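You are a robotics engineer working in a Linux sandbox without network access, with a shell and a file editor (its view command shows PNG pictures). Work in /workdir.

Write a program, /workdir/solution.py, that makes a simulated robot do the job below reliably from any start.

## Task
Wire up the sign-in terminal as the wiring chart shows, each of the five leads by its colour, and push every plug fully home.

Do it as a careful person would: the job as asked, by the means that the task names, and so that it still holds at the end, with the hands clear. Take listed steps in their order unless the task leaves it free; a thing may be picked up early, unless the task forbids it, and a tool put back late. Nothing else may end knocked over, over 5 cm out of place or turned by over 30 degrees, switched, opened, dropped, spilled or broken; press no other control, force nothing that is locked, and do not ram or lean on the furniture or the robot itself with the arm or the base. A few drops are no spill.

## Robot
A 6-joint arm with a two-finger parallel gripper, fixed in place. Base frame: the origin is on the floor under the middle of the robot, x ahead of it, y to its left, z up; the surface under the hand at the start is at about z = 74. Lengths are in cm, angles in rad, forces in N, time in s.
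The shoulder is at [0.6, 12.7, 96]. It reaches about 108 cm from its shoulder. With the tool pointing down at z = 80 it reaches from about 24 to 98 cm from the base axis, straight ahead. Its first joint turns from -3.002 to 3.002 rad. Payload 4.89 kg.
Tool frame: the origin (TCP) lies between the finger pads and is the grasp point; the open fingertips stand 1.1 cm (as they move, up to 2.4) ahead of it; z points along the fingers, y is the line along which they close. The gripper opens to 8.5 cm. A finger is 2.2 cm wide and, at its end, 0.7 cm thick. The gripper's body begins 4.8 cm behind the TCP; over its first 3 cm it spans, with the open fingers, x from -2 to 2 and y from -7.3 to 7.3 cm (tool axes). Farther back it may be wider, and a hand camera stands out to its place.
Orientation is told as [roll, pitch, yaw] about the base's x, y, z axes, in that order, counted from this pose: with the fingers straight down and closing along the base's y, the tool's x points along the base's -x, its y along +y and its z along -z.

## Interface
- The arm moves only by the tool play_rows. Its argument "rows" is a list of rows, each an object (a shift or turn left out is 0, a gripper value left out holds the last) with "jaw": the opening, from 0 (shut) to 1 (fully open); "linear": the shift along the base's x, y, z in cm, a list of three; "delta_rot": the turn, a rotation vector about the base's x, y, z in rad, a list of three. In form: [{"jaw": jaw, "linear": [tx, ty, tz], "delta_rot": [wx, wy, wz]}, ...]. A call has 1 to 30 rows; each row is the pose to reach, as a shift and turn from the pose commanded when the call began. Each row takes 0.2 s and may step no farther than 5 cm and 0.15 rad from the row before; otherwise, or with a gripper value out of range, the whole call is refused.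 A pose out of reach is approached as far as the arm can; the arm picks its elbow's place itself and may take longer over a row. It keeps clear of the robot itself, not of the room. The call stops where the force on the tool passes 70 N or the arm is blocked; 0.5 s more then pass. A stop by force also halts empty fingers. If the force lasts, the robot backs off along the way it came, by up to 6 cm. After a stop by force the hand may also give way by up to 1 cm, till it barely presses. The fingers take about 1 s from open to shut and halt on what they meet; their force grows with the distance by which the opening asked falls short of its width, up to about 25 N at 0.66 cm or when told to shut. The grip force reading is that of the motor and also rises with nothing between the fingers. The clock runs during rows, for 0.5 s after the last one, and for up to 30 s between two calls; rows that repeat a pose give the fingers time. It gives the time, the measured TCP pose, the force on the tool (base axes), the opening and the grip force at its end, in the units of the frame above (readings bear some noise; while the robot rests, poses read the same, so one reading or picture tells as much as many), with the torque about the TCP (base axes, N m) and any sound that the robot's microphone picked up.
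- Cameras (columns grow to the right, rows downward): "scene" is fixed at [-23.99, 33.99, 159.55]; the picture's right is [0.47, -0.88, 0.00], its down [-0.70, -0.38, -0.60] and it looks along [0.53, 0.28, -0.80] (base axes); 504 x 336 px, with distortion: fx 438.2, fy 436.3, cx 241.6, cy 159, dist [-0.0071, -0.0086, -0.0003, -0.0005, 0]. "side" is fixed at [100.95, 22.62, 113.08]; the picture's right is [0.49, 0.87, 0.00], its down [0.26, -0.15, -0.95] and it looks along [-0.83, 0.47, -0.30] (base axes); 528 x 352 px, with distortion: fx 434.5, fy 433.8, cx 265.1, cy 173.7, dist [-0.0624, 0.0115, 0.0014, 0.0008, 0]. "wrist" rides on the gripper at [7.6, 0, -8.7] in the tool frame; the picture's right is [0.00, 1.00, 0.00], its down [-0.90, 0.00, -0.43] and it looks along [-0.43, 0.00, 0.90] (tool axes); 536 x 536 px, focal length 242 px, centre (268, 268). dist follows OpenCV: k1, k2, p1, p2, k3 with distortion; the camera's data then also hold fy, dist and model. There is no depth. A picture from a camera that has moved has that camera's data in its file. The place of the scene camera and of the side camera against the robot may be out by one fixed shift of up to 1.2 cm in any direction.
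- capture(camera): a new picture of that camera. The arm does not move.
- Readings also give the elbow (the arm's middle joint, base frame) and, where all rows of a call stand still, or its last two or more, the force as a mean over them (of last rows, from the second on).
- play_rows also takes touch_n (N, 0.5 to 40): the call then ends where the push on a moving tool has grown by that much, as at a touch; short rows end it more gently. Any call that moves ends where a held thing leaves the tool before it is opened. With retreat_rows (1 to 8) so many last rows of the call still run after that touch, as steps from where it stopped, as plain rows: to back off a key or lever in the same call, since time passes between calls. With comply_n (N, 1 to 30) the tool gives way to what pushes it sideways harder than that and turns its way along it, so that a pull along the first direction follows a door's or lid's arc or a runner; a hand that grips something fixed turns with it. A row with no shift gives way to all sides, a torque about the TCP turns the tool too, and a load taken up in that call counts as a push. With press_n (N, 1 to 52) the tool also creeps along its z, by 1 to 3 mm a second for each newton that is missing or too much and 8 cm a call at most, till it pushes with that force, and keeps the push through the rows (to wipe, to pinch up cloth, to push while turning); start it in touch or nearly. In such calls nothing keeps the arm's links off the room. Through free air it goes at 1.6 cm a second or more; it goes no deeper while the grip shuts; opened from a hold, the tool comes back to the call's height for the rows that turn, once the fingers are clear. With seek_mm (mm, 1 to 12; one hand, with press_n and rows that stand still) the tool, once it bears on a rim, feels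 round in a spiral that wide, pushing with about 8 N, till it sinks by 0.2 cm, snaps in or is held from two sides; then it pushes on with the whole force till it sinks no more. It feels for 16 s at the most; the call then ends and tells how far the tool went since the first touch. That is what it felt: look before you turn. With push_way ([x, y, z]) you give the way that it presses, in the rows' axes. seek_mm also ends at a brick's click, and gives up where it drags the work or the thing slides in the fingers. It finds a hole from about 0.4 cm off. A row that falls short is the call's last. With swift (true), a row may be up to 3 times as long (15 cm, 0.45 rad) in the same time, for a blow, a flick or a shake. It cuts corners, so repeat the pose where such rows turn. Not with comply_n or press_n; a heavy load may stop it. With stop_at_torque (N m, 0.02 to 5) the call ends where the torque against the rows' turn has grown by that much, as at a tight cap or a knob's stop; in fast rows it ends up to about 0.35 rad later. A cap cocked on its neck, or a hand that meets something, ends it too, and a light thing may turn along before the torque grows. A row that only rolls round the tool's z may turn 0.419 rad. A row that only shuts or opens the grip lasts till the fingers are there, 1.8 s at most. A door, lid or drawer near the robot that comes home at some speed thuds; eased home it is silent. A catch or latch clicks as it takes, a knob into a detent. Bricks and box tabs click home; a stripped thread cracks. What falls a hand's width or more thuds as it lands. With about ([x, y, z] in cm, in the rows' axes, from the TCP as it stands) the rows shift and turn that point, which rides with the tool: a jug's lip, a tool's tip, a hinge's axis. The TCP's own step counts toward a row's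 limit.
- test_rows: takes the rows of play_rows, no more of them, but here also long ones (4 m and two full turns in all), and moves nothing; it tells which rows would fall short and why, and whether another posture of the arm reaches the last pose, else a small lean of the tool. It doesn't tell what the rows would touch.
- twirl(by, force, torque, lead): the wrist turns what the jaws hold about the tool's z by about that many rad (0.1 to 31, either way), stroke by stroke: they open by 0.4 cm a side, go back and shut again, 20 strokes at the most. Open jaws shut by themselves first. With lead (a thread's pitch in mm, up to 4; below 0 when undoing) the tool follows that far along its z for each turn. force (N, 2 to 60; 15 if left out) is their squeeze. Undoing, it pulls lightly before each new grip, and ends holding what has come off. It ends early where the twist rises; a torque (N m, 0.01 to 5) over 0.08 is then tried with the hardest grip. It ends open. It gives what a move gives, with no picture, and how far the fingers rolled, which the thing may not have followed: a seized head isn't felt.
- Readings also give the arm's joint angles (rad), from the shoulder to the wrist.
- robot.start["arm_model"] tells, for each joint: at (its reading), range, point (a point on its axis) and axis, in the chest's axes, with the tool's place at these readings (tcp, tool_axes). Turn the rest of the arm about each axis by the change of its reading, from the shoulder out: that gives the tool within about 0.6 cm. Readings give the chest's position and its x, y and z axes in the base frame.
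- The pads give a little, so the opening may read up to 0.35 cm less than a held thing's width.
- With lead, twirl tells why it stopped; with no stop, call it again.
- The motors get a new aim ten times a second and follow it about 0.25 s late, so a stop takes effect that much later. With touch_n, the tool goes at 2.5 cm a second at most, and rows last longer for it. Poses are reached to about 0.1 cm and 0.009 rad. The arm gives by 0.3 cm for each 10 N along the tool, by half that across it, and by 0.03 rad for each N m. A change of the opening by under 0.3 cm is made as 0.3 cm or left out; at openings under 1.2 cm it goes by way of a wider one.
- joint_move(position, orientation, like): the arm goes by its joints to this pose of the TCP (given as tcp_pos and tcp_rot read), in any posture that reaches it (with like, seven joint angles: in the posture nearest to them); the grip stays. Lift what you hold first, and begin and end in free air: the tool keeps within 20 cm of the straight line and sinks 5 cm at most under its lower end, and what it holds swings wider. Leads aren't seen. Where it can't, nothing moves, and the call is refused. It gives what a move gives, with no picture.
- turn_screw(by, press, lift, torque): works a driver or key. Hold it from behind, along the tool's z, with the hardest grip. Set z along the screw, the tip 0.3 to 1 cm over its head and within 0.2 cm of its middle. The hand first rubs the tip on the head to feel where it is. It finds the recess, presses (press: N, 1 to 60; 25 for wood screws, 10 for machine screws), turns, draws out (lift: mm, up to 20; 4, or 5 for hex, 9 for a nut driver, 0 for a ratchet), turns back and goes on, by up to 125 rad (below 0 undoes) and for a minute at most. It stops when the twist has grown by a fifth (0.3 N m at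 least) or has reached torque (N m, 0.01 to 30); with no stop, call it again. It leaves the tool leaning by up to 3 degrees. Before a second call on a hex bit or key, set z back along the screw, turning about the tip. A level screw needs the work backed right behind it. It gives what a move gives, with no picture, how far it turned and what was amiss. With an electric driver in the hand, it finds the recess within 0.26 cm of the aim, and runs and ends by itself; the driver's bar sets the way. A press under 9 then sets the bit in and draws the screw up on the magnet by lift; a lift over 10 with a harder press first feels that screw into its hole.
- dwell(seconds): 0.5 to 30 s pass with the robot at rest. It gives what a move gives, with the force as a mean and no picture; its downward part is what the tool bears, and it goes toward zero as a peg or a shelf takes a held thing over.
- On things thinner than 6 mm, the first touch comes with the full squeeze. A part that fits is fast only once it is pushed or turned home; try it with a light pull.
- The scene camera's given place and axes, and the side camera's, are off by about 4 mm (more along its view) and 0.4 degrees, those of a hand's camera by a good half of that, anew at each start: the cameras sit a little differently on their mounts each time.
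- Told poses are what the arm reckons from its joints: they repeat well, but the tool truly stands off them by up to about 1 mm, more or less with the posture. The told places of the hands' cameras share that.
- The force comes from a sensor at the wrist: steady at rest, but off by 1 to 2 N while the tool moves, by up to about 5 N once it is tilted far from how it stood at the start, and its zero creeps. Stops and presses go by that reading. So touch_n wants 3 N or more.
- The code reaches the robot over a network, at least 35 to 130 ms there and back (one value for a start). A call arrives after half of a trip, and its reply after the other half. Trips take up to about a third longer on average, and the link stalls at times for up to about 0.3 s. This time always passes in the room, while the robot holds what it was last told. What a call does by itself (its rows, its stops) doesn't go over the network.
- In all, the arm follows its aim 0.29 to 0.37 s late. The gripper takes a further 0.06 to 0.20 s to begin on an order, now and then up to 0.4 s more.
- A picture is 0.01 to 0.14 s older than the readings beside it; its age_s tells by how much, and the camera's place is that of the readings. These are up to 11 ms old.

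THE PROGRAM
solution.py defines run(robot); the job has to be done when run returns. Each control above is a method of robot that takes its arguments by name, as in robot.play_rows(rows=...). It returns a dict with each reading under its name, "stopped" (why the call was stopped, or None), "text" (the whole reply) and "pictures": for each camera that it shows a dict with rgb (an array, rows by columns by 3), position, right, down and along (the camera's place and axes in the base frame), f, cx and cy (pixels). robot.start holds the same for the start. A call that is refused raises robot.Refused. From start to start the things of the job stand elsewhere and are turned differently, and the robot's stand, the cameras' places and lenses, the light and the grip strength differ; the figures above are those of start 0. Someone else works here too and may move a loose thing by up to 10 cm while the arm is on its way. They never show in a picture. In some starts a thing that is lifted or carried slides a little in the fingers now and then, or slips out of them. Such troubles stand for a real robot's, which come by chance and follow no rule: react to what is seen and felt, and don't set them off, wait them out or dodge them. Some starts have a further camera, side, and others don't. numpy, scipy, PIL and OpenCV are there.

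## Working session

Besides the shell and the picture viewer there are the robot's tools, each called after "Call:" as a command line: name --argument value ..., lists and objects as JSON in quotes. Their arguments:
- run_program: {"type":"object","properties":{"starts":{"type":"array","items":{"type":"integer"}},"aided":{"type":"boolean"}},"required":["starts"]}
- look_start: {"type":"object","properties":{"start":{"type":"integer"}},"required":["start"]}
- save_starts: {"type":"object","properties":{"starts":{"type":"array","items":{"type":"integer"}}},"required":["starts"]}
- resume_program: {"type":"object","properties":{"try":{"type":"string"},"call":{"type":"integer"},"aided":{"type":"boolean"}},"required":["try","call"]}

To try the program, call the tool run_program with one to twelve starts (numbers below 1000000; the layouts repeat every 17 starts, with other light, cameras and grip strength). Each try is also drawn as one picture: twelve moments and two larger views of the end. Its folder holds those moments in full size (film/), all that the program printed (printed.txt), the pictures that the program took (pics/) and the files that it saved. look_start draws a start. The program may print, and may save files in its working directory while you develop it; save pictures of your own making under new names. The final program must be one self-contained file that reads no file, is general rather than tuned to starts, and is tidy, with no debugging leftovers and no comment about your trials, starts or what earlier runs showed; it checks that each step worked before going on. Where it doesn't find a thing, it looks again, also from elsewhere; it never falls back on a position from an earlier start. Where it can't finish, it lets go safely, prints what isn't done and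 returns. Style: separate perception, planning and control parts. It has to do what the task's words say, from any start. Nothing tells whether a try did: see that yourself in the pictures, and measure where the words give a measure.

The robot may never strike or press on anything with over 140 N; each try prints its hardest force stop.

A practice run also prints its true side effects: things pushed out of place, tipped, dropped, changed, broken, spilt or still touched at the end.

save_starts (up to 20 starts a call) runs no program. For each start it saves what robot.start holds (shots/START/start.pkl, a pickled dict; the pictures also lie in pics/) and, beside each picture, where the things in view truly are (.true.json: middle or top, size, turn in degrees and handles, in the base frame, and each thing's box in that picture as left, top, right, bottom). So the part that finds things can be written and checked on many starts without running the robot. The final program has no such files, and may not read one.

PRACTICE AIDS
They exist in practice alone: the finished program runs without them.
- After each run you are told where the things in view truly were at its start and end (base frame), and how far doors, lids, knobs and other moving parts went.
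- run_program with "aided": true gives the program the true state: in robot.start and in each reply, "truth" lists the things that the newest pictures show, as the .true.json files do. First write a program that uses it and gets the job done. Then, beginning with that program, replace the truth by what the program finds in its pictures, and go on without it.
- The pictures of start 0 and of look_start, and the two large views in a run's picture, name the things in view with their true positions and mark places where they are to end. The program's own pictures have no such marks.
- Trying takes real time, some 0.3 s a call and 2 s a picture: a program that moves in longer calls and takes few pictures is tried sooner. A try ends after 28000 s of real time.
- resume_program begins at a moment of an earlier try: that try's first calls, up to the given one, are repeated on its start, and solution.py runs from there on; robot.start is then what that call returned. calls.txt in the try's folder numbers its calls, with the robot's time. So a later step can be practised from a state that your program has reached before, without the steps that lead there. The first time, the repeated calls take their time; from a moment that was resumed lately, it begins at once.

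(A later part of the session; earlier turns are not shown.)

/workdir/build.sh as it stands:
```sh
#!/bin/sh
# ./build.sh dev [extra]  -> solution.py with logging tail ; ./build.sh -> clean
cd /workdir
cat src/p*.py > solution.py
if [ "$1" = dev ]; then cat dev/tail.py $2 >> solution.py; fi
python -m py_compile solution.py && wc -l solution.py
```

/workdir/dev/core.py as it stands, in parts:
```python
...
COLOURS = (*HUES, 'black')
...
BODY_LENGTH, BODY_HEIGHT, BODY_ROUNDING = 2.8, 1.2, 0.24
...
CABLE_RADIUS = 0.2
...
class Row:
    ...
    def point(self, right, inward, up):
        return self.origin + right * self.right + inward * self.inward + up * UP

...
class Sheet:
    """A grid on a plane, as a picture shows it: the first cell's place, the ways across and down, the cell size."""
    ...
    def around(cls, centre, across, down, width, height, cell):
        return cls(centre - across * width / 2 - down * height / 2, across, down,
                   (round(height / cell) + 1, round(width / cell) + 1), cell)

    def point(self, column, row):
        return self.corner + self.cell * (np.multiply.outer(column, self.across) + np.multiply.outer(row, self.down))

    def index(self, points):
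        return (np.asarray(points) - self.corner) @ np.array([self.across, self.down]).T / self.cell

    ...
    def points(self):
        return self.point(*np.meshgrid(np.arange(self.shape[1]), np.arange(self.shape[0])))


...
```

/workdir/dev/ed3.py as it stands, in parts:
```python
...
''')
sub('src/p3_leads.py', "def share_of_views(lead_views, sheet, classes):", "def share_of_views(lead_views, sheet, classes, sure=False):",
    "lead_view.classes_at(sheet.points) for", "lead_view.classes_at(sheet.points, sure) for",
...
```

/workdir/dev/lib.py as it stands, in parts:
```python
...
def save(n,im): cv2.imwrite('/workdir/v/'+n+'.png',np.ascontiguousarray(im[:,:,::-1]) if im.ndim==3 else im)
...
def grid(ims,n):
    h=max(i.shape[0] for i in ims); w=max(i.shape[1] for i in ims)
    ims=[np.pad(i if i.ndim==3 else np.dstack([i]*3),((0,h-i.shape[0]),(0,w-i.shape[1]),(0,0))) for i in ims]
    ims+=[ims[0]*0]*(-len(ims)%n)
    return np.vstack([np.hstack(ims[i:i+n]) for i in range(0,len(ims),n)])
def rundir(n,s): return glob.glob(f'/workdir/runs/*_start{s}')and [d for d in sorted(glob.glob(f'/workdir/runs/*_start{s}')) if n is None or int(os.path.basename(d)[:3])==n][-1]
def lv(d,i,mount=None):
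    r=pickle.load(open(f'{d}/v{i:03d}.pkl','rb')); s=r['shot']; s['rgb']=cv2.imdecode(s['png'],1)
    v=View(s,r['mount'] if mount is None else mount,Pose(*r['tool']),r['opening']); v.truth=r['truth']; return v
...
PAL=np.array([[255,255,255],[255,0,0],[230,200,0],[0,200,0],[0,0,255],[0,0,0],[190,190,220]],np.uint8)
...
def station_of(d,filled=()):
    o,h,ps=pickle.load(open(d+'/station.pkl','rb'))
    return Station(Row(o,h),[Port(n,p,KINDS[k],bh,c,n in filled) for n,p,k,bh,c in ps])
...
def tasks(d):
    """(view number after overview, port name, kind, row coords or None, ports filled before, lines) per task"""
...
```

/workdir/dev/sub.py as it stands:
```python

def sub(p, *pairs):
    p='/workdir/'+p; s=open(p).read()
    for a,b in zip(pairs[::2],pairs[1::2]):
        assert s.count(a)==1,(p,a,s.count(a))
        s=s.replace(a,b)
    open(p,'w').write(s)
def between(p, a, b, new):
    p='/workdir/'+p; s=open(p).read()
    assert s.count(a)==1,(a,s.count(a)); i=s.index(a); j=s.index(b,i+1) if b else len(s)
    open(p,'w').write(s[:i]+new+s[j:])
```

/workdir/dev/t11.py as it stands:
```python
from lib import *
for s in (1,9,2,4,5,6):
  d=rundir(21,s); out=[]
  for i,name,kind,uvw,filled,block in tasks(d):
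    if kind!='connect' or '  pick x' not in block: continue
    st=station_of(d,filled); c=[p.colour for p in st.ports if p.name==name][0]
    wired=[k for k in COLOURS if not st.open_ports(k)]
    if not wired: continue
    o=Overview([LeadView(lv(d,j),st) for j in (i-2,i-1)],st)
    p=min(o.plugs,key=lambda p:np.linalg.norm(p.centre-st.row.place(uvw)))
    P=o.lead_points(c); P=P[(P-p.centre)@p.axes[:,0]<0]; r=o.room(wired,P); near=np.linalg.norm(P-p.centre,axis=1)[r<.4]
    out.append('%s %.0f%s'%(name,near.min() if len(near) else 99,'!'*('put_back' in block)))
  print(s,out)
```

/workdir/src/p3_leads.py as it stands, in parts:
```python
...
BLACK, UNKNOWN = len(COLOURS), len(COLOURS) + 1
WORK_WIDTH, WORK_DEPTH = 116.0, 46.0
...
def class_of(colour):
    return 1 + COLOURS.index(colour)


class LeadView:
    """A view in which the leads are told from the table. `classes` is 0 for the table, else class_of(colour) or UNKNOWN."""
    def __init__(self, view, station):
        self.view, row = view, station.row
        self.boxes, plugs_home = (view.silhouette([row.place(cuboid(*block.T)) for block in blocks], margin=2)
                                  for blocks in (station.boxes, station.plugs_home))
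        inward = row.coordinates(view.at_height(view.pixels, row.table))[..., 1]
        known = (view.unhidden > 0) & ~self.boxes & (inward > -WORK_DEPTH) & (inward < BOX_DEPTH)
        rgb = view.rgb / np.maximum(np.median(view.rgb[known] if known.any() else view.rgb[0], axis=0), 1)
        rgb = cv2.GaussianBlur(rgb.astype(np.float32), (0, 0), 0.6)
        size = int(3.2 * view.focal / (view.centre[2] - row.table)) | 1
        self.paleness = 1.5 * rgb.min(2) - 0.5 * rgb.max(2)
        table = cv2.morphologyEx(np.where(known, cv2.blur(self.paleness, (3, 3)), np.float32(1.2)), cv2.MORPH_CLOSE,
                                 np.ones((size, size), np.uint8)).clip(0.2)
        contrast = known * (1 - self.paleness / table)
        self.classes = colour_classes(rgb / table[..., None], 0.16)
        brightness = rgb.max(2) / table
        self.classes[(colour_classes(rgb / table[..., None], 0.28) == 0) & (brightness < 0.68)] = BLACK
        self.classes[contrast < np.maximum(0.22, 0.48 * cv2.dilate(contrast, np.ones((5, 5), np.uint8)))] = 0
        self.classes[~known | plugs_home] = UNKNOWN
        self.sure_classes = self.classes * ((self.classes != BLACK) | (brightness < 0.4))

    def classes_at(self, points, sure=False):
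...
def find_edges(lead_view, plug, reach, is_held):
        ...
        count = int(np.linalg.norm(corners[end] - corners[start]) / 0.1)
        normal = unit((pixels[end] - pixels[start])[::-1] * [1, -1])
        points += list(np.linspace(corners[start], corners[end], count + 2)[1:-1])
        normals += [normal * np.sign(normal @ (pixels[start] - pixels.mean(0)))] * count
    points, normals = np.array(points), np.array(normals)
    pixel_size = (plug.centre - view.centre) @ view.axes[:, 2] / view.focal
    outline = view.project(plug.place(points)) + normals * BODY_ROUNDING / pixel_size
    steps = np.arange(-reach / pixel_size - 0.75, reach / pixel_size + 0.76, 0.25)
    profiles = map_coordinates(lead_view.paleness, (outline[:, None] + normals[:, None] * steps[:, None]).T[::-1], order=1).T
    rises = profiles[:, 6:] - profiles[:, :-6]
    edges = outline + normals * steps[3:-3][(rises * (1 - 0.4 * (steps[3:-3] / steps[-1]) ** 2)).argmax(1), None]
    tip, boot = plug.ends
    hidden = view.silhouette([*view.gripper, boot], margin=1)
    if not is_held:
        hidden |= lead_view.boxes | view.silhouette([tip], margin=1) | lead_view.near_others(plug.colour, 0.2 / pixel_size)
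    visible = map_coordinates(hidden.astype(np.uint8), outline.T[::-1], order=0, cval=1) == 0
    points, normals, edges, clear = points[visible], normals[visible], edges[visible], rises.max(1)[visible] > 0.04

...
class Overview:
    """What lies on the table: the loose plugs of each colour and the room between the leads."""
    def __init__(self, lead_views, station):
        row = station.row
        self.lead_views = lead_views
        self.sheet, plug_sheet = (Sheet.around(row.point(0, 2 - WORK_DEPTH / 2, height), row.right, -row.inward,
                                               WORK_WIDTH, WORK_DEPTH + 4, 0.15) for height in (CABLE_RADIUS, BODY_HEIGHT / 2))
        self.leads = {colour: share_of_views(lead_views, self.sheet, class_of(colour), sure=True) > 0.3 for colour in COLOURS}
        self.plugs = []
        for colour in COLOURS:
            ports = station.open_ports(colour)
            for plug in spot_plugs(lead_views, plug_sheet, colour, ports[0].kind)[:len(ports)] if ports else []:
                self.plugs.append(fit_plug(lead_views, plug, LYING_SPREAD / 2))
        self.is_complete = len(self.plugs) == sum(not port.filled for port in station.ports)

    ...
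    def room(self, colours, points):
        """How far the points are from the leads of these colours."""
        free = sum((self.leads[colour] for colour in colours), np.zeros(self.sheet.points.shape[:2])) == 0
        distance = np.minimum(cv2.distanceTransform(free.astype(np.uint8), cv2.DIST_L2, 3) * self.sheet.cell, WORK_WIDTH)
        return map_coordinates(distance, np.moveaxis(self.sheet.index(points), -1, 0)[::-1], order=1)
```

View /workdir/v/a.png

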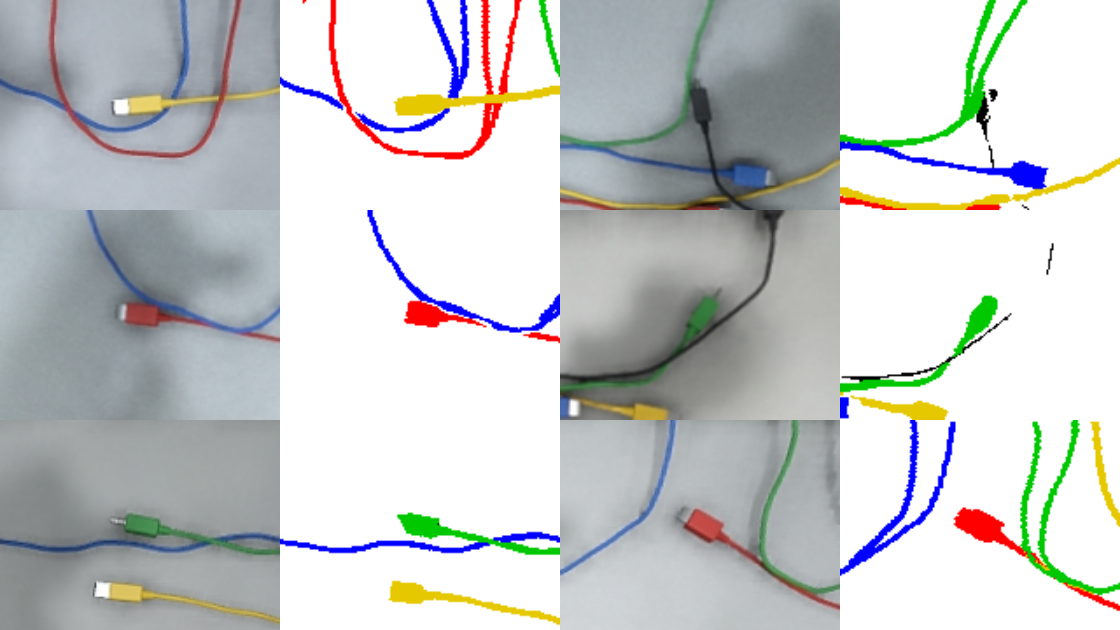

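```bash
cd /workdir/dev && python - <<'EOF'
from sub import *
sub('src/p3_leads.py', "        size = int(3.2 * view.focal / (view.centre[2] - row.table)) | 1\n", "        pixel_size = (view.centre[2] - row.table) / view.focal\n        size = int(3.2 / pixel_size) | 1\n",
 "        self.sure_classes = self.classes * ((self.classes != BLACK) | (brightness < 0.4))\n",
 """        colourless = (self.classes == 0) | (self.classes >= BLACK)
        from_colour = cv2.distanceTransform(colourless.astype(np.uint8), cv2.DIST_L2, 3) * pixel_size
        too_dark_for_shadow = brightness < np.interp(from_colour, (0.1, 0.3, 1.0), (0.2, 0.4, 0.56))
        self.sure_classes = self.classes * ((self.classes != BLACK) | too_dark_for_shadow)
""")
EOF
cat > t16.py <<'EOF'
from lib import *
ims=[]
for n,s,k in ((21,9,9),(21,2,5),(21,4,4),(21,6,12),(16,0,5),(21,5,3),(21,1,5),(16,12,3)):
  d=rundir(n,s)
  i,name,kind,uvw,filled,block=tasks(d)[k]
  st=station_of(d,filled); o=Overview([LeadView(lv(d,j),st) for j in (i-2,i-1)],st)
  im=np.full(o.sheet.points.shape,255,np.uint8)
  for c in COLOURS: im[o.leads[c]]=PAL[class_of(c)]
  for p in o.plugs: cv2.circle(im,tuple(o.sheet.index(p.centre).astype(int).tolist()),14,(255,0,255),1)
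  ims.append(cv2.resize(im[:280,30:-30],None,fx=.8,fy=.8,interpolation=cv2.INTER_AREA))
save('a',grid(ims,2))
EOF
python t16.py; python t11.py
```

```text
1 ['POWER PACK 7', 'POWER 99', 'BADGE PRINTER 27', 'PRINTER 99', 'CARD READER 99', 'READER 30', 'NETWORK BOX 31', 'NET 1']
9 ['POWER PACK 6', 'POWER 0', 'BADGE PRINTER 28', 'PRINTER 99', 'NET 99', 'NETWORK BOX 24', 'CARD READER 1', 'READER 29']
2 ['DOOR CHIME 1', 'CHIME 28', 'NETWORK BOX 12', 'NET 11', 'BADGE PRINTER 43', 'PRINTER 99', 'CARD READER 99', 'READER 30']
4 ['DOOR CHIME 99', 'CHIME 31', 'BADGE PRINTER 40', 'PRINTER 99', 'CARD READER 99', 'READER 30', 'NETWORK BOX 99', 'NET 22']
5 ['POWER PACK 11', 'POWER 99', 'BADGE PRINTER 26', 'PRINTER 3!', 'PRINTER 99', 'NETWORK BOX 41', 'NET 8', 'CARD READER 3', 'READER 30']
6 ['NETWORK BOX 99', 'NET 99', 'POWER 12', 'POWER PACK 18', 'CARD READER 99', 'READER 18', 'DOOR CHIME 13', 'CHIME 15']
```

View /workdir/v/a.png

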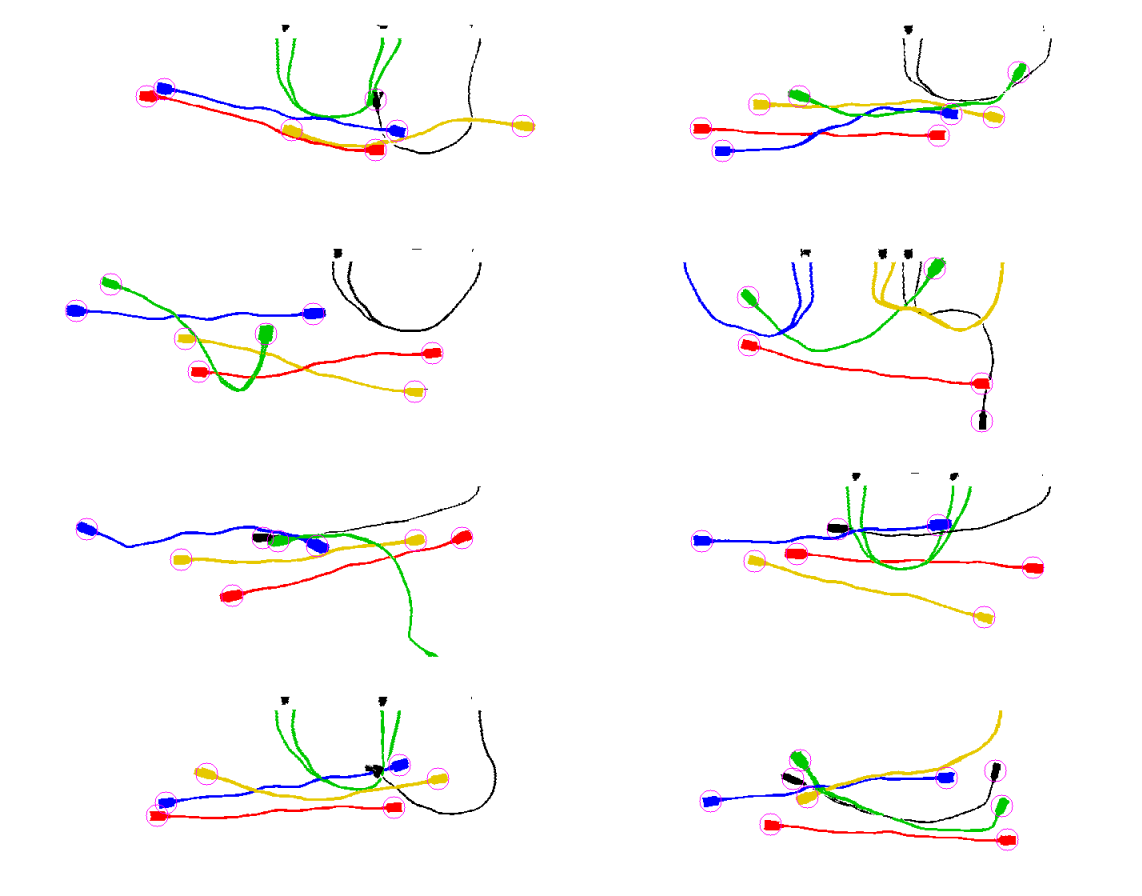

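```bash
cd /workdir/dev && python - <<'EOF'
from sub import *
between('src/p3_leads.py', "        self.sheet, plug_sheet =", "        self.leads =", """        self.sheet, plug_sheet = (Sheet.around(row.point(0, (nearest - WORK_DEPTH) / 2, height), row.right, -row.inward,
                                               WORK_WIDTH, WORK_DEPTH + nearest, 0.15)
                                  for nearest, height in ((-2.5, CABLE_RADIUS), (4, BODY_HEIGHT / 2)))
""")
sub('src/p3_leads.py', "[::-1], order=1)\n" if False else "np.moveaxis(self.sheet.index(points), -1, 0)[::-1], order=1)", "np.moveaxis(self.sheet.index(points), -1, 0)[::-1], order=1, mode='nearest')")
EOF
cd .. && ./build.sh dev
```

```text
1636 solution.py
```

Call:
run_program --starts '[24,25,27,28,30,31,32,33]' --aided true

```text
start 24: the program ran to its end; ended at 1260 s after 773 calls; force stops 0; side effects: none; picture: runs/022_start24/film.png
truly, at the start (base frame, cm): blue lead middle [36.5, 55.0, 74.3]; blue plug middle [58.5, 57.4, 74.6], turned -83.0 degrees; blue plug middle [14.5, 52.9, 74.6], turned 96.0 degrees; red lead middle [48.1, 56.7, 74.2]; red plug middle [27.1, 51.2, 74.6], turned 91.0 degrees; red plug middle [69.3, 62.2, 74.6], turned -79.0 degrees; green lead middle [32.1, 66.0, 74.2]; green plug middle [54.2, 68.1, 74.6], turned -89.0 degrees; green plug middle [10.0, 64.7, 74.6], turned 87.0 degrees; yellow lead middle [58.1, 55.7, 74.3]; yellow plug middle [35.8, 56.8, 74.7], turned 84.0 degrees; yellow plug middle [80.4, 55.2, 74.6], turned -92.0 degrees; black lead middle [30.2, 68.7, 74.3]; black plug middle [51.7, 64.1, 74.6], turned -103.0 degrees; black plug middle [8.3, 68.5, 74.6], turned 102.0 degrees
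truly, at the end (base frame, cm): blue lead middle [20.1, 59.9, 75.4]; blue plug middle [31.5, 70.5, 77.0], turned 0.0 degrees; blue plug middle [9.5, 70.5, 77.0], turned 0.0 degrees; red lead middle [30.1, 59.3, 75.3]; red plug middle [21.6, 70.5, 77.0], turned 0.0 degrees; red plug middle [36.3, 70.5, 77.0], turned 0.0 degrees; green lead middle [48.3, 61.0, 75.2]; green plug middle [59.3, 70.8, 77.0], turned 0.0 degrees; green plug middle [41.0, 70.8, 77.0], turned 0.0 degrees; yellow lead middle [54.0, 62.5, 75.8]; yellow plug middle [45.8, 70.7, 77.0], turned 0.0 degrees; yellow plug middle [67.9, 70.7, 77.0], turned 0.0 degrees; black lead middle [62.4, 61.0, 75.1]; black plug middle [76.3, 70.5, 77.0], turned 0.0 degrees; black plug middle [50.6, 70.5, 77.0], turned -1.0 degrees; wiring chart middle [42.1, 93.0, 88.7], turned -2.0 degrees

start 25: the program ran to its end; ended at 1525 s after 877 calls; force stops 0; side effects: none; picture: runs/022_start25/film.png
truly, at the start (base frame, cm): blue lead middle [22.2, 55.1, 74.2]; blue plug middle [44.3, 54.1, 74.6], turned -92.0 degrees; blue plug middle [0.1, 56.1, 74.6], turned 88.0 degrees; red lead middle [34.5, 49.0, 74.3]; red plug middle [12.9, 48.2, 74.6], turned 111.0 degrees; red plug middle [56.2, 45.9, 74.6], turned -90.0 degrees; green lead middle [20.4, 60.1, 74.2]; green plug middle [42.8, 60.4, 74.6], turned -89.0 degrees; green plug middle [-2.0, 59.8, 74.6], turned 91.0 degrees; yellow lead middle [27.2, 45.5, 74.2]; yellow plug middle [5.2, 42.0, 74.6], turned 99.0 degrees; yellow plug middle [49.2, 48.9, 74.6], turned -87.0 degrees; black lead middle [31.3, 63.1, 74.2]; black plug middle [53.4, 61.9, 74.6], turned -93.0 degrees; black plug middle [9.1, 64.2, 74.6], turned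 87.0 degrees
truly, at the end (base frame, cm): blue lead middle [11.9, 55.3, 75.3]; blue plug middle [21.4, 65.5, 77.0], turned 0.0 degrees; blue plug middle [-0.4, 65.5, 77.0], turned 3.0 degrees; red lead middle [17.5, 54.4, 75.3]; red plug middle [11.5, 65.6, 77.0], turned 0.0 degrees; red plug middle [26.2, 65.6, 77.0], turned 0.0 degrees; green lead middle [38.5, 55.1, 75.3]; green plug middle [49.3, 65.8, 77.0], turned 0.0 degrees; green plug middle [31.0, 65.8, 77.0], turned 0.0 degrees; yellow lead middle [46.2, 56.4, 75.7]; yellow plug middle [35.9, 65.6, 77.0], turned 4.0 degrees; yellow plug middle [57.8, 65.7, 77.0], turned 0.0 degrees; black lead middle [52.5, 59.8, 76.3]; black plug middle [40.6, 65.6, 77.0], turned 0.0 degrees; black plug middle [66.3, 65.6, 77.0], turned -1.0 degrees; wiring chart middle [38.7, 89.8, 88.7], turned 1.0 degrees

start 27: the program ran to its end; ended at 1001 s after 606 calls; force stops 0; side effects: none; picture: runs/022_start27/film.png
truly, at the start (base frame, cm): blue lead middle [31.0, 66.2, 74.2]; blue plug middle [53.0, 63.9, 74.6], turned -95.0 degrees; blue plug middle [9.1, 69.4, 74.6], turned 74.0 degrees; red lead middle [35.2, 51.2, 74.2]; red plug middle [13.7, 45.6, 74.6], turned 105.0 degrees; red plug middle [56.6, 56.8, 74.6], turned -75.0 degrees; green lead middle [32.8, 72.0, 74.2]; green plug middle [55.2, 71.0, 74.6], turned -93.0 degrees; green plug middle [10.4, 73.0, 74.6], turned 87.0 degrees; yellow lead middle [46.0, 61.2, 74.2]; yellow plug middle [23.7, 60.0, 74.6], turned 94.0 degrees; yellow plug middle [68.4, 62.7, 74.6], turned -85.0 degrees; black lead middle [41.4, 68.3, 74.2]; black plug middle [63.5, 67.8, 74.6], turned -91.0 degrees; black plug middle [19.2, 68.8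, 74.6], turned 89.0 degrees
truly, at the end (base frame, cm): blue lead middle [15.4, 65.0, 75.3]; blue plug middle [26.4, 75.5, 76.9], turned 0.0 degrees; blue plug middle [4.5, 75.5, 77.0], turned 0.0 degrees; red lead middle [23.3, 64.2, 75.4]; red plug middle [16.5, 75.5, 77.0], turned 0.0 degrees; red plug middle [31.3, 75.5, 77.0], turned 0.0 degrees; green lead middle [45.4, 64.5, 75.4]; green plug middle [54.3, 75.8, 77.0], turned 0.0 degrees; green plug middle [36.0, 75.8, 77.0], turned 0.0 degrees; yellow lead middle [50.9, 65.1, 75.3]; yellow plug middle [40.9, 75.7, 77.0], turned 0.0 degrees; yellow plug middle [62.9, 75.7, 77.0], turned 0.0 degrees; black lead middle [57.3, 66.2, 75.3]; black plug middle [71.3, 75.5, 77.0], turned 0.0 degrees; black plug middle [45.6, 75.5, 77.0], turned 0.0 degrees; wiring chart middle [30.4, 98.2, 88.7], turned 5.0 degrees

start 28: the program ran to its end; ended at 1050 s after 658 calls; force stops 0; side effects: none; picture: runs/022_start28/film.png
truly, at the start (base frame, cm): blue lead middle [32.1, 50.9, 74.2]; blue plug middle [54.2, 52.6, 74.6], turned -86.0 degrees; blue plug middle [10.0, 49.3, 74.6], turned 94.0 degrees; red lead middle [39.6, 46.3, 74.2]; red plug middle [18.4, 45.4, 74.6], turned 116.0 degrees; red plug middle [61.1, 43.8, 74.6], turned -78.0 degrees; green lead middle [26.1, 60.6, 74.2]; green plug middle [48.5, 62.3, 74.6], turned -87.0 degrees; green plug middle [3.8, 58.8, 74.6], turned 95.0 degrees; yellow lead middle [40.1, 43.6, 74.3]; yellow plug middle [18.1, 40.5, 74.6], turned 100.0 degrees; yellow plug middle [61.7, 49.3, 74.6], turned -71.0 degrees; black lead middle [40.1, 63.3, 74.2]; black plug middle [62.1, 61.9, 74.6], turned -94.0 degrees; black plug middle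 [17.9, 64.4, 74.6], turned 87.0 degrees
truly, at the end (base frame, cm): blue lead middle [15.5, 54.9, 75.3]; blue plug middle [26.4, 65.5, 77.0], turned 0.0 degrees; blue plug middle [4.5, 65.5, 77.0], turned 0.0 degrees; red lead middle [23.2, 54.2, 75.4]; red plug middle [16.5, 65.5, 77.0], turned 0.0 degrees; red plug middle [31.2, 65.5, 77.0], turned 0.0 degrees; green lead middle [44.6, 54.5, 75.3]; green plug middle [54.3, 65.8, 77.0], turned 0.0 degrees; green plug middle [36.0, 65.8, 77.0], turned 0.0 degrees; yellow lead middle [51.6, 54.9, 75.5]; yellow plug middle [40.8, 65.7, 77.0], turned 0.0 degrees; yellow plug middle [62.8, 65.7, 77.0], turned 0.0 degrees; black lead middle [57.7, 55.7, 75.4]; black plug middle [71.3, 65.5, 77.0], turned -1.0 degrees; black plug middle [45.6, 65.6, 77.0], turned 0.0 degrees; wiring chart middle [33.5, 88.2, 88.7], turned -1.0 degrees

start 30: the program ran to its end; ended at 1130 s after 680 calls; force stops 0; side effects: none; picture: runs/022_start30/film.png
truly, at the start (base frame, cm): blue lead middle [26.7, 55.0, 74.3]; blue plug middle [48.7, 52.9, 74.6], turned -93.0 degrees; blue plug middle [4.7, 57.9, 74.6], turned 84.0 degrees; red lead middle [36.4, 54.8, 74.2]; red plug middle [15.1, 50.0, 74.6], turned 96.0 degrees; red plug middle [57.6, 59.5, 74.6], turned -89.0 degrees; green lead middle [42.8, 62.3, 74.2]; green plug middle [65.1, 60.8, 74.6], turned -94.0 degrees; green plug middle [20.4, 63.7, 74.6], turned 86.0 degrees; yellow lead middle [47.3, 50.3, 74.2]; yellow plug middle [24.9, 49.6, 74.6], turned 92.0 degrees; yellow plug middle [69.6, 51.0, 74.6], turned -88.0 degrees; black lead middle [41.4, 59.2, 74.5]; black plug middle [62.1, 52.2, 74.6], turned -106.0 degrees;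 black plug middle [20.5, 58.4, 74.6], turned 120.0 degrees; wiring chart middle [34.3, 87.8, 88.7], turned 6.0 degrees
truly, at the end (base frame, cm): blue lead middle [15.6, 54.9, 75.3]; blue plug middle [26.4, 65.6, 77.0], turned 0.0 degrees; blue plug middle [4.5, 65.5, 77.0], turned 0.0 degrees; red lead middle [23.2, 54.2, 75.4]; red plug middle [16.5, 65.6, 77.0], turned 0.0 degrees; red plug middle [31.2, 65.6, 77.0], turned 0.0 degrees; green lead middle [43.4, 54.9, 75.2]; green plug middle [54.3, 65.8, 77.0], turned 0.0 degrees; green plug middle [36.0, 65.8, 77.0], turned 0.0 degrees; yellow lead middle [51.1, 55.0, 75.4]; yellow plug middle [40.8, 65.8, 77.0], turned 0.0 degrees; yellow plug middle [62.8, 65.8, 77.0], turned 0.0 degrees; black lead middle [58.4, 55.6, 75.2]; black plug middle [71.3, 65.6, 77.0], turned 0.0 degrees; black plug middle [45.6, 65.6, 77.0], turned 0.0 degrees; wiring chart middle [34.3, 87.8, 88.7], turned 6.0 degrees

start 31: the program ran to its end; ended at 1144 s after 673 calls; force stops 0; side effects: none; picture: runs/022_start31/film.png
truly, at the start (base frame, cm): blue lead middle [33.7, 58.5, 74.2]; blue plug middle [55.8, 56.1, 74.6], turned -95.0 degrees; blue plug middle [11.8, 61.3, 74.6], turned 83.0 degrees; red lead middle [57.4, 49.9, 74.3]; red plug middle [36.0, 44.5, 74.6], turned 102.0 degrees; red plug middle [79.1, 52.4, 74.6], turned -90.0 degrees; green lead middle [48.0, 62.1, 74.2]; green plug middle [70.3, 61.1, 74.6], turned -93.0 degrees; green plug middle [25.6, 63.1, 74.6], turned 87.0 degrees; yellow lead middle [57.0, 48.0, 74.2]; yellow plug middle [34.8, 49.3, 74.6], turned 95.0 degrees; yellow plug middle [79.3, 45.5, 74.6], turned -95.0 degrees; black lead middle [46.8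, 54.6, 74.2]; black plug middle [69.0, 53.9, 74.6], turned -93.0 degrees; black plug middle [24.6, 55.5, 74.6], turned 88.0 degrees
truly, at the end (base frame, cm): blue lead middle [25.4, 54.8, 75.3]; blue plug middle [36.4, 65.5, 77.0], turned 0.0 degrees; blue plug middle [14.5, 65.5, 77.0], turned 0.0 degrees; red lead middle [36.2, 56.4, 75.7]; red plug middle [26.5, 65.5, 77.0], turned 0.0 degrees; red plug middle [41.2, 65.5, 77.0], turned 0.0 degrees; green lead middle [54.2, 54.6, 75.1]; green plug middle [64.3, 65.8, 77.0], turned 0.0 degrees; green plug middle [46.0, 65.8, 77.0], turned 0.0 degrees; yellow lead middle [56.5, 60.0, 76.5]; yellow plug middle [50.7, 65.7, 77.0], turned -3.0 degrees; yellow plug middle [72.7, 65.7, 77.0], turned -3.0 degrees; black lead middle [68.0, 55.6, 75.2]; black plug middle [81.3, 65.5, 77.0], turned 0.0 degrees; black plug middle [55.6, 65.5, 77.0], turned 0.0 degrees; wiring chart middle [51.3, 89.1, 88.7], turned 0.0 degrees

start 32: the program ran to its end; ended at 1106 s after 647 calls; force stops 0; side effects: none; picture: runs/022_start32/film.png
truly, at the start (base frame, cm): blue lead middle [26.7, 52.1, 74.2]; blue plug middle [48.5, 55.7, 74.6], turned -81.0 degrees; blue plug middle [4.8, 48.5, 74.6], turned 99.0 degrees; red lead middle [50.5, 58.7, 74.4]; red plug middle [28.4, 60.2, 74.6], turned 93.0 degrees; red plug middle [72.6, 57.3, 74.6], turned -92.0 degrees; green lead middle [39.5, 61.3, 74.2]; green plug middle [61.9, 60.8, 74.6], turned -91.0 degrees; green plug middle [17.1, 61.4, 74.6], turned 93.0 degrees; yellow lead middle [54.3, 50.1, 74.2]; yellow plug middle [31.9, 51.4, 74.6], turned 87.0 degrees; yellow plug middle [76.6, 48.8, 74.6], turned -93.0 degrees; black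 lead middle [31.7, 59.0, 74.3]; black plug middle [53.6, 59.3, 74.6], turned -97.0 degrees; black plug middle [9.7, 57.6, 74.6], turned 92.0 degrees
truly, at the end (base frame, cm): blue lead middle [20.0, 54.9, 75.3]; blue plug middle [31.4, 65.5, 77.0], turned 0.0 degrees; blue plug middle [9.5, 65.5, 77.0], turned 0.0 degrees; red lead middle [26.9, 55.5, 75.2]; red plug middle [21.5, 65.5, 77.0], turned 0.0 degrees; red plug middle [36.2, 65.5, 77.0], turned 0.0 degrees; green lead middle [49.4, 54.5, 75.3]; green plug middle [59.3, 65.8, 77.0], turned 0.0 degrees; green plug middle [41.0, 65.8, 77.0], turned 0.0 degrees; yellow lead middle [56.5, 54.9, 75.4]; yellow plug middle [45.8, 65.7, 77.0], turned 0.0 degrees; yellow plug middle [67.8, 65.7, 77.0], turned 0.0 degrees; black lead middle [63.3, 55.8, 75.5]; black plug middle [76.3, 65.5, 77.0], turned 0.0 degrees; black plug middle [50.6, 65.6, 77.0], turned 0.0 degrees; wiring chart middle [45.7, 88.2, 88.7], turned 4.0 degrees

start 33: the program ran to its end; ended at 1233 s after 717 calls; force stops 0; side effects: none; picture: runs/022_start33/film.png
truly, at the start (base frame, cm): blue lead middle [41.9, 64.8, 74.2]; blue plug middle [63.7, 68.4, 74.6], turned -80.0 degrees; blue plug middle [20.1, 61.3, 74.6], turned 97.0 degrees; red lead middle [40.4, 51.4, 74.2]; red plug middle [18.5, 54.9, 74.6], turned 81.0 degrees; red plug middle [62.2, 48.0, 74.6], turned -99.0 degrees; green lead middle [27.6, 73.8, 74.2]; green plug middle [49.9, 71.8, 74.6], turned -95.0 degrees; green plug middle [5.3, 75.9, 74.6], turned 85.0 degrees; yellow lead middle [50.0, 62.4, 74.2]; yellow plug middle [28.1, 58.4, 74.6], turned 101.0 degrees; yellow plug middle [72.0, 66.5, 74.6], turned -79.0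 degrees; black lead middle [37.3, 63.8, 74.4]; black plug middle [59.0, 62.8, 74.6], turned -72.0 degrees; black plug middle [15.5, 66.0, 74.6], turned 99.0 degrees
truly, at the end (base frame, cm): blue lead middle [15.4, 65.1, 75.3]; blue plug middle [26.5, 75.5, 77.0], turned 0.0 degrees; blue plug middle [4.5, 75.5, 77.0], turned 0.0 degrees; red lead middle [23.4, 64.2, 75.4]; red plug middle [16.5, 75.5, 77.0], turned 0.0 degrees; red plug middle [31.2, 75.5, 77.0], turned 0.0 degrees; green lead middle [46.0, 65.0, 75.2]; green plug middle [54.3, 75.8, 77.0], turned 0.0 degrees; green plug middle [36.0, 75.8, 77.0], turned 0.0 degrees; yellow lead middle [50.5, 65.2, 75.5]; yellow plug middle [40.9, 75.7, 77.0], turned 0.0 degrees; yellow plug middle [62.9, 75.7, 77.0], turned 0.0 degrees; black lead middle [57.4, 66.2, 76.2]; black plug middle [71.3, 75.5, 77.0], turned -64.0 degrees; black plug middle [45.6, 75.6, 77.0], turned -138.0 degrees; wiring chart middle [32.3, 98.4, 88.7], turned 4.0 degrees
```

```bash
cd /workdir; ls; wc -l src/*.py; cat build.sh; cat dev/brief.sh; ls runs | tail -20
```

```text
__pycache__
build.sh
dev
pics
runs
shots
solution.py
src
start0
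v
   19 src/p0_head.py
  288 src/p1_model.py
  370 src/p2_survey.py
  222 src/p3_leads.py
  261 src/p4_plan.py
  100 src/p5_control.py
  282 src/p6_job.py
 1542 total
#!/bin/sh
# ./build.sh dev [extra]  -> solution.py with logging tail ; ./build.sh -> clean
cd /workdir
cat src/p*.py > solution.py
if [ "$1" = dev ]; then cat dev/tail.py $2 >> solution.py; fi
python -m py_compile solution.py && wc -l solution.py
#!/bin/sh
# brief.sh rundir : the log without routine lines
tail -n +4 /workdir/runs/$1/log.txt | grep -vE "^  (last|pick x|insert True|inspect|push HOME|draw_out True)" | grep -vE "^  grasp True.*dz-?0.[01]|^  held.* s(1.00|0.[89])|^  close.* s(1.00|0.[89]).*\[0, [01]\]" | sed -E 's/ setbacks / sb/; s/cov.beside //; s/ roll-?[0-9]+ / /; s/ open[0-9.]+//; s/[ ]+/ /g; s/\(\(?//g; s/\)\)?//g; s/stopped in row//; s/the force on the tool changed by as much as was asked; the com/TOUCH/' | awk '/drawplan/{d=$0; next} {if(d){print d; d=""} print}' | cut -c1-${2:-170}
016_start3
016_start9
017_start0
018_start0
019_start0
020_start3
021_start1
021_start2
021_start4
021_start5
021_start6
021_start9
022_start24
022_start25
022_start27
022_start28
022_start30
022_start31
022_start32
022_start33
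```

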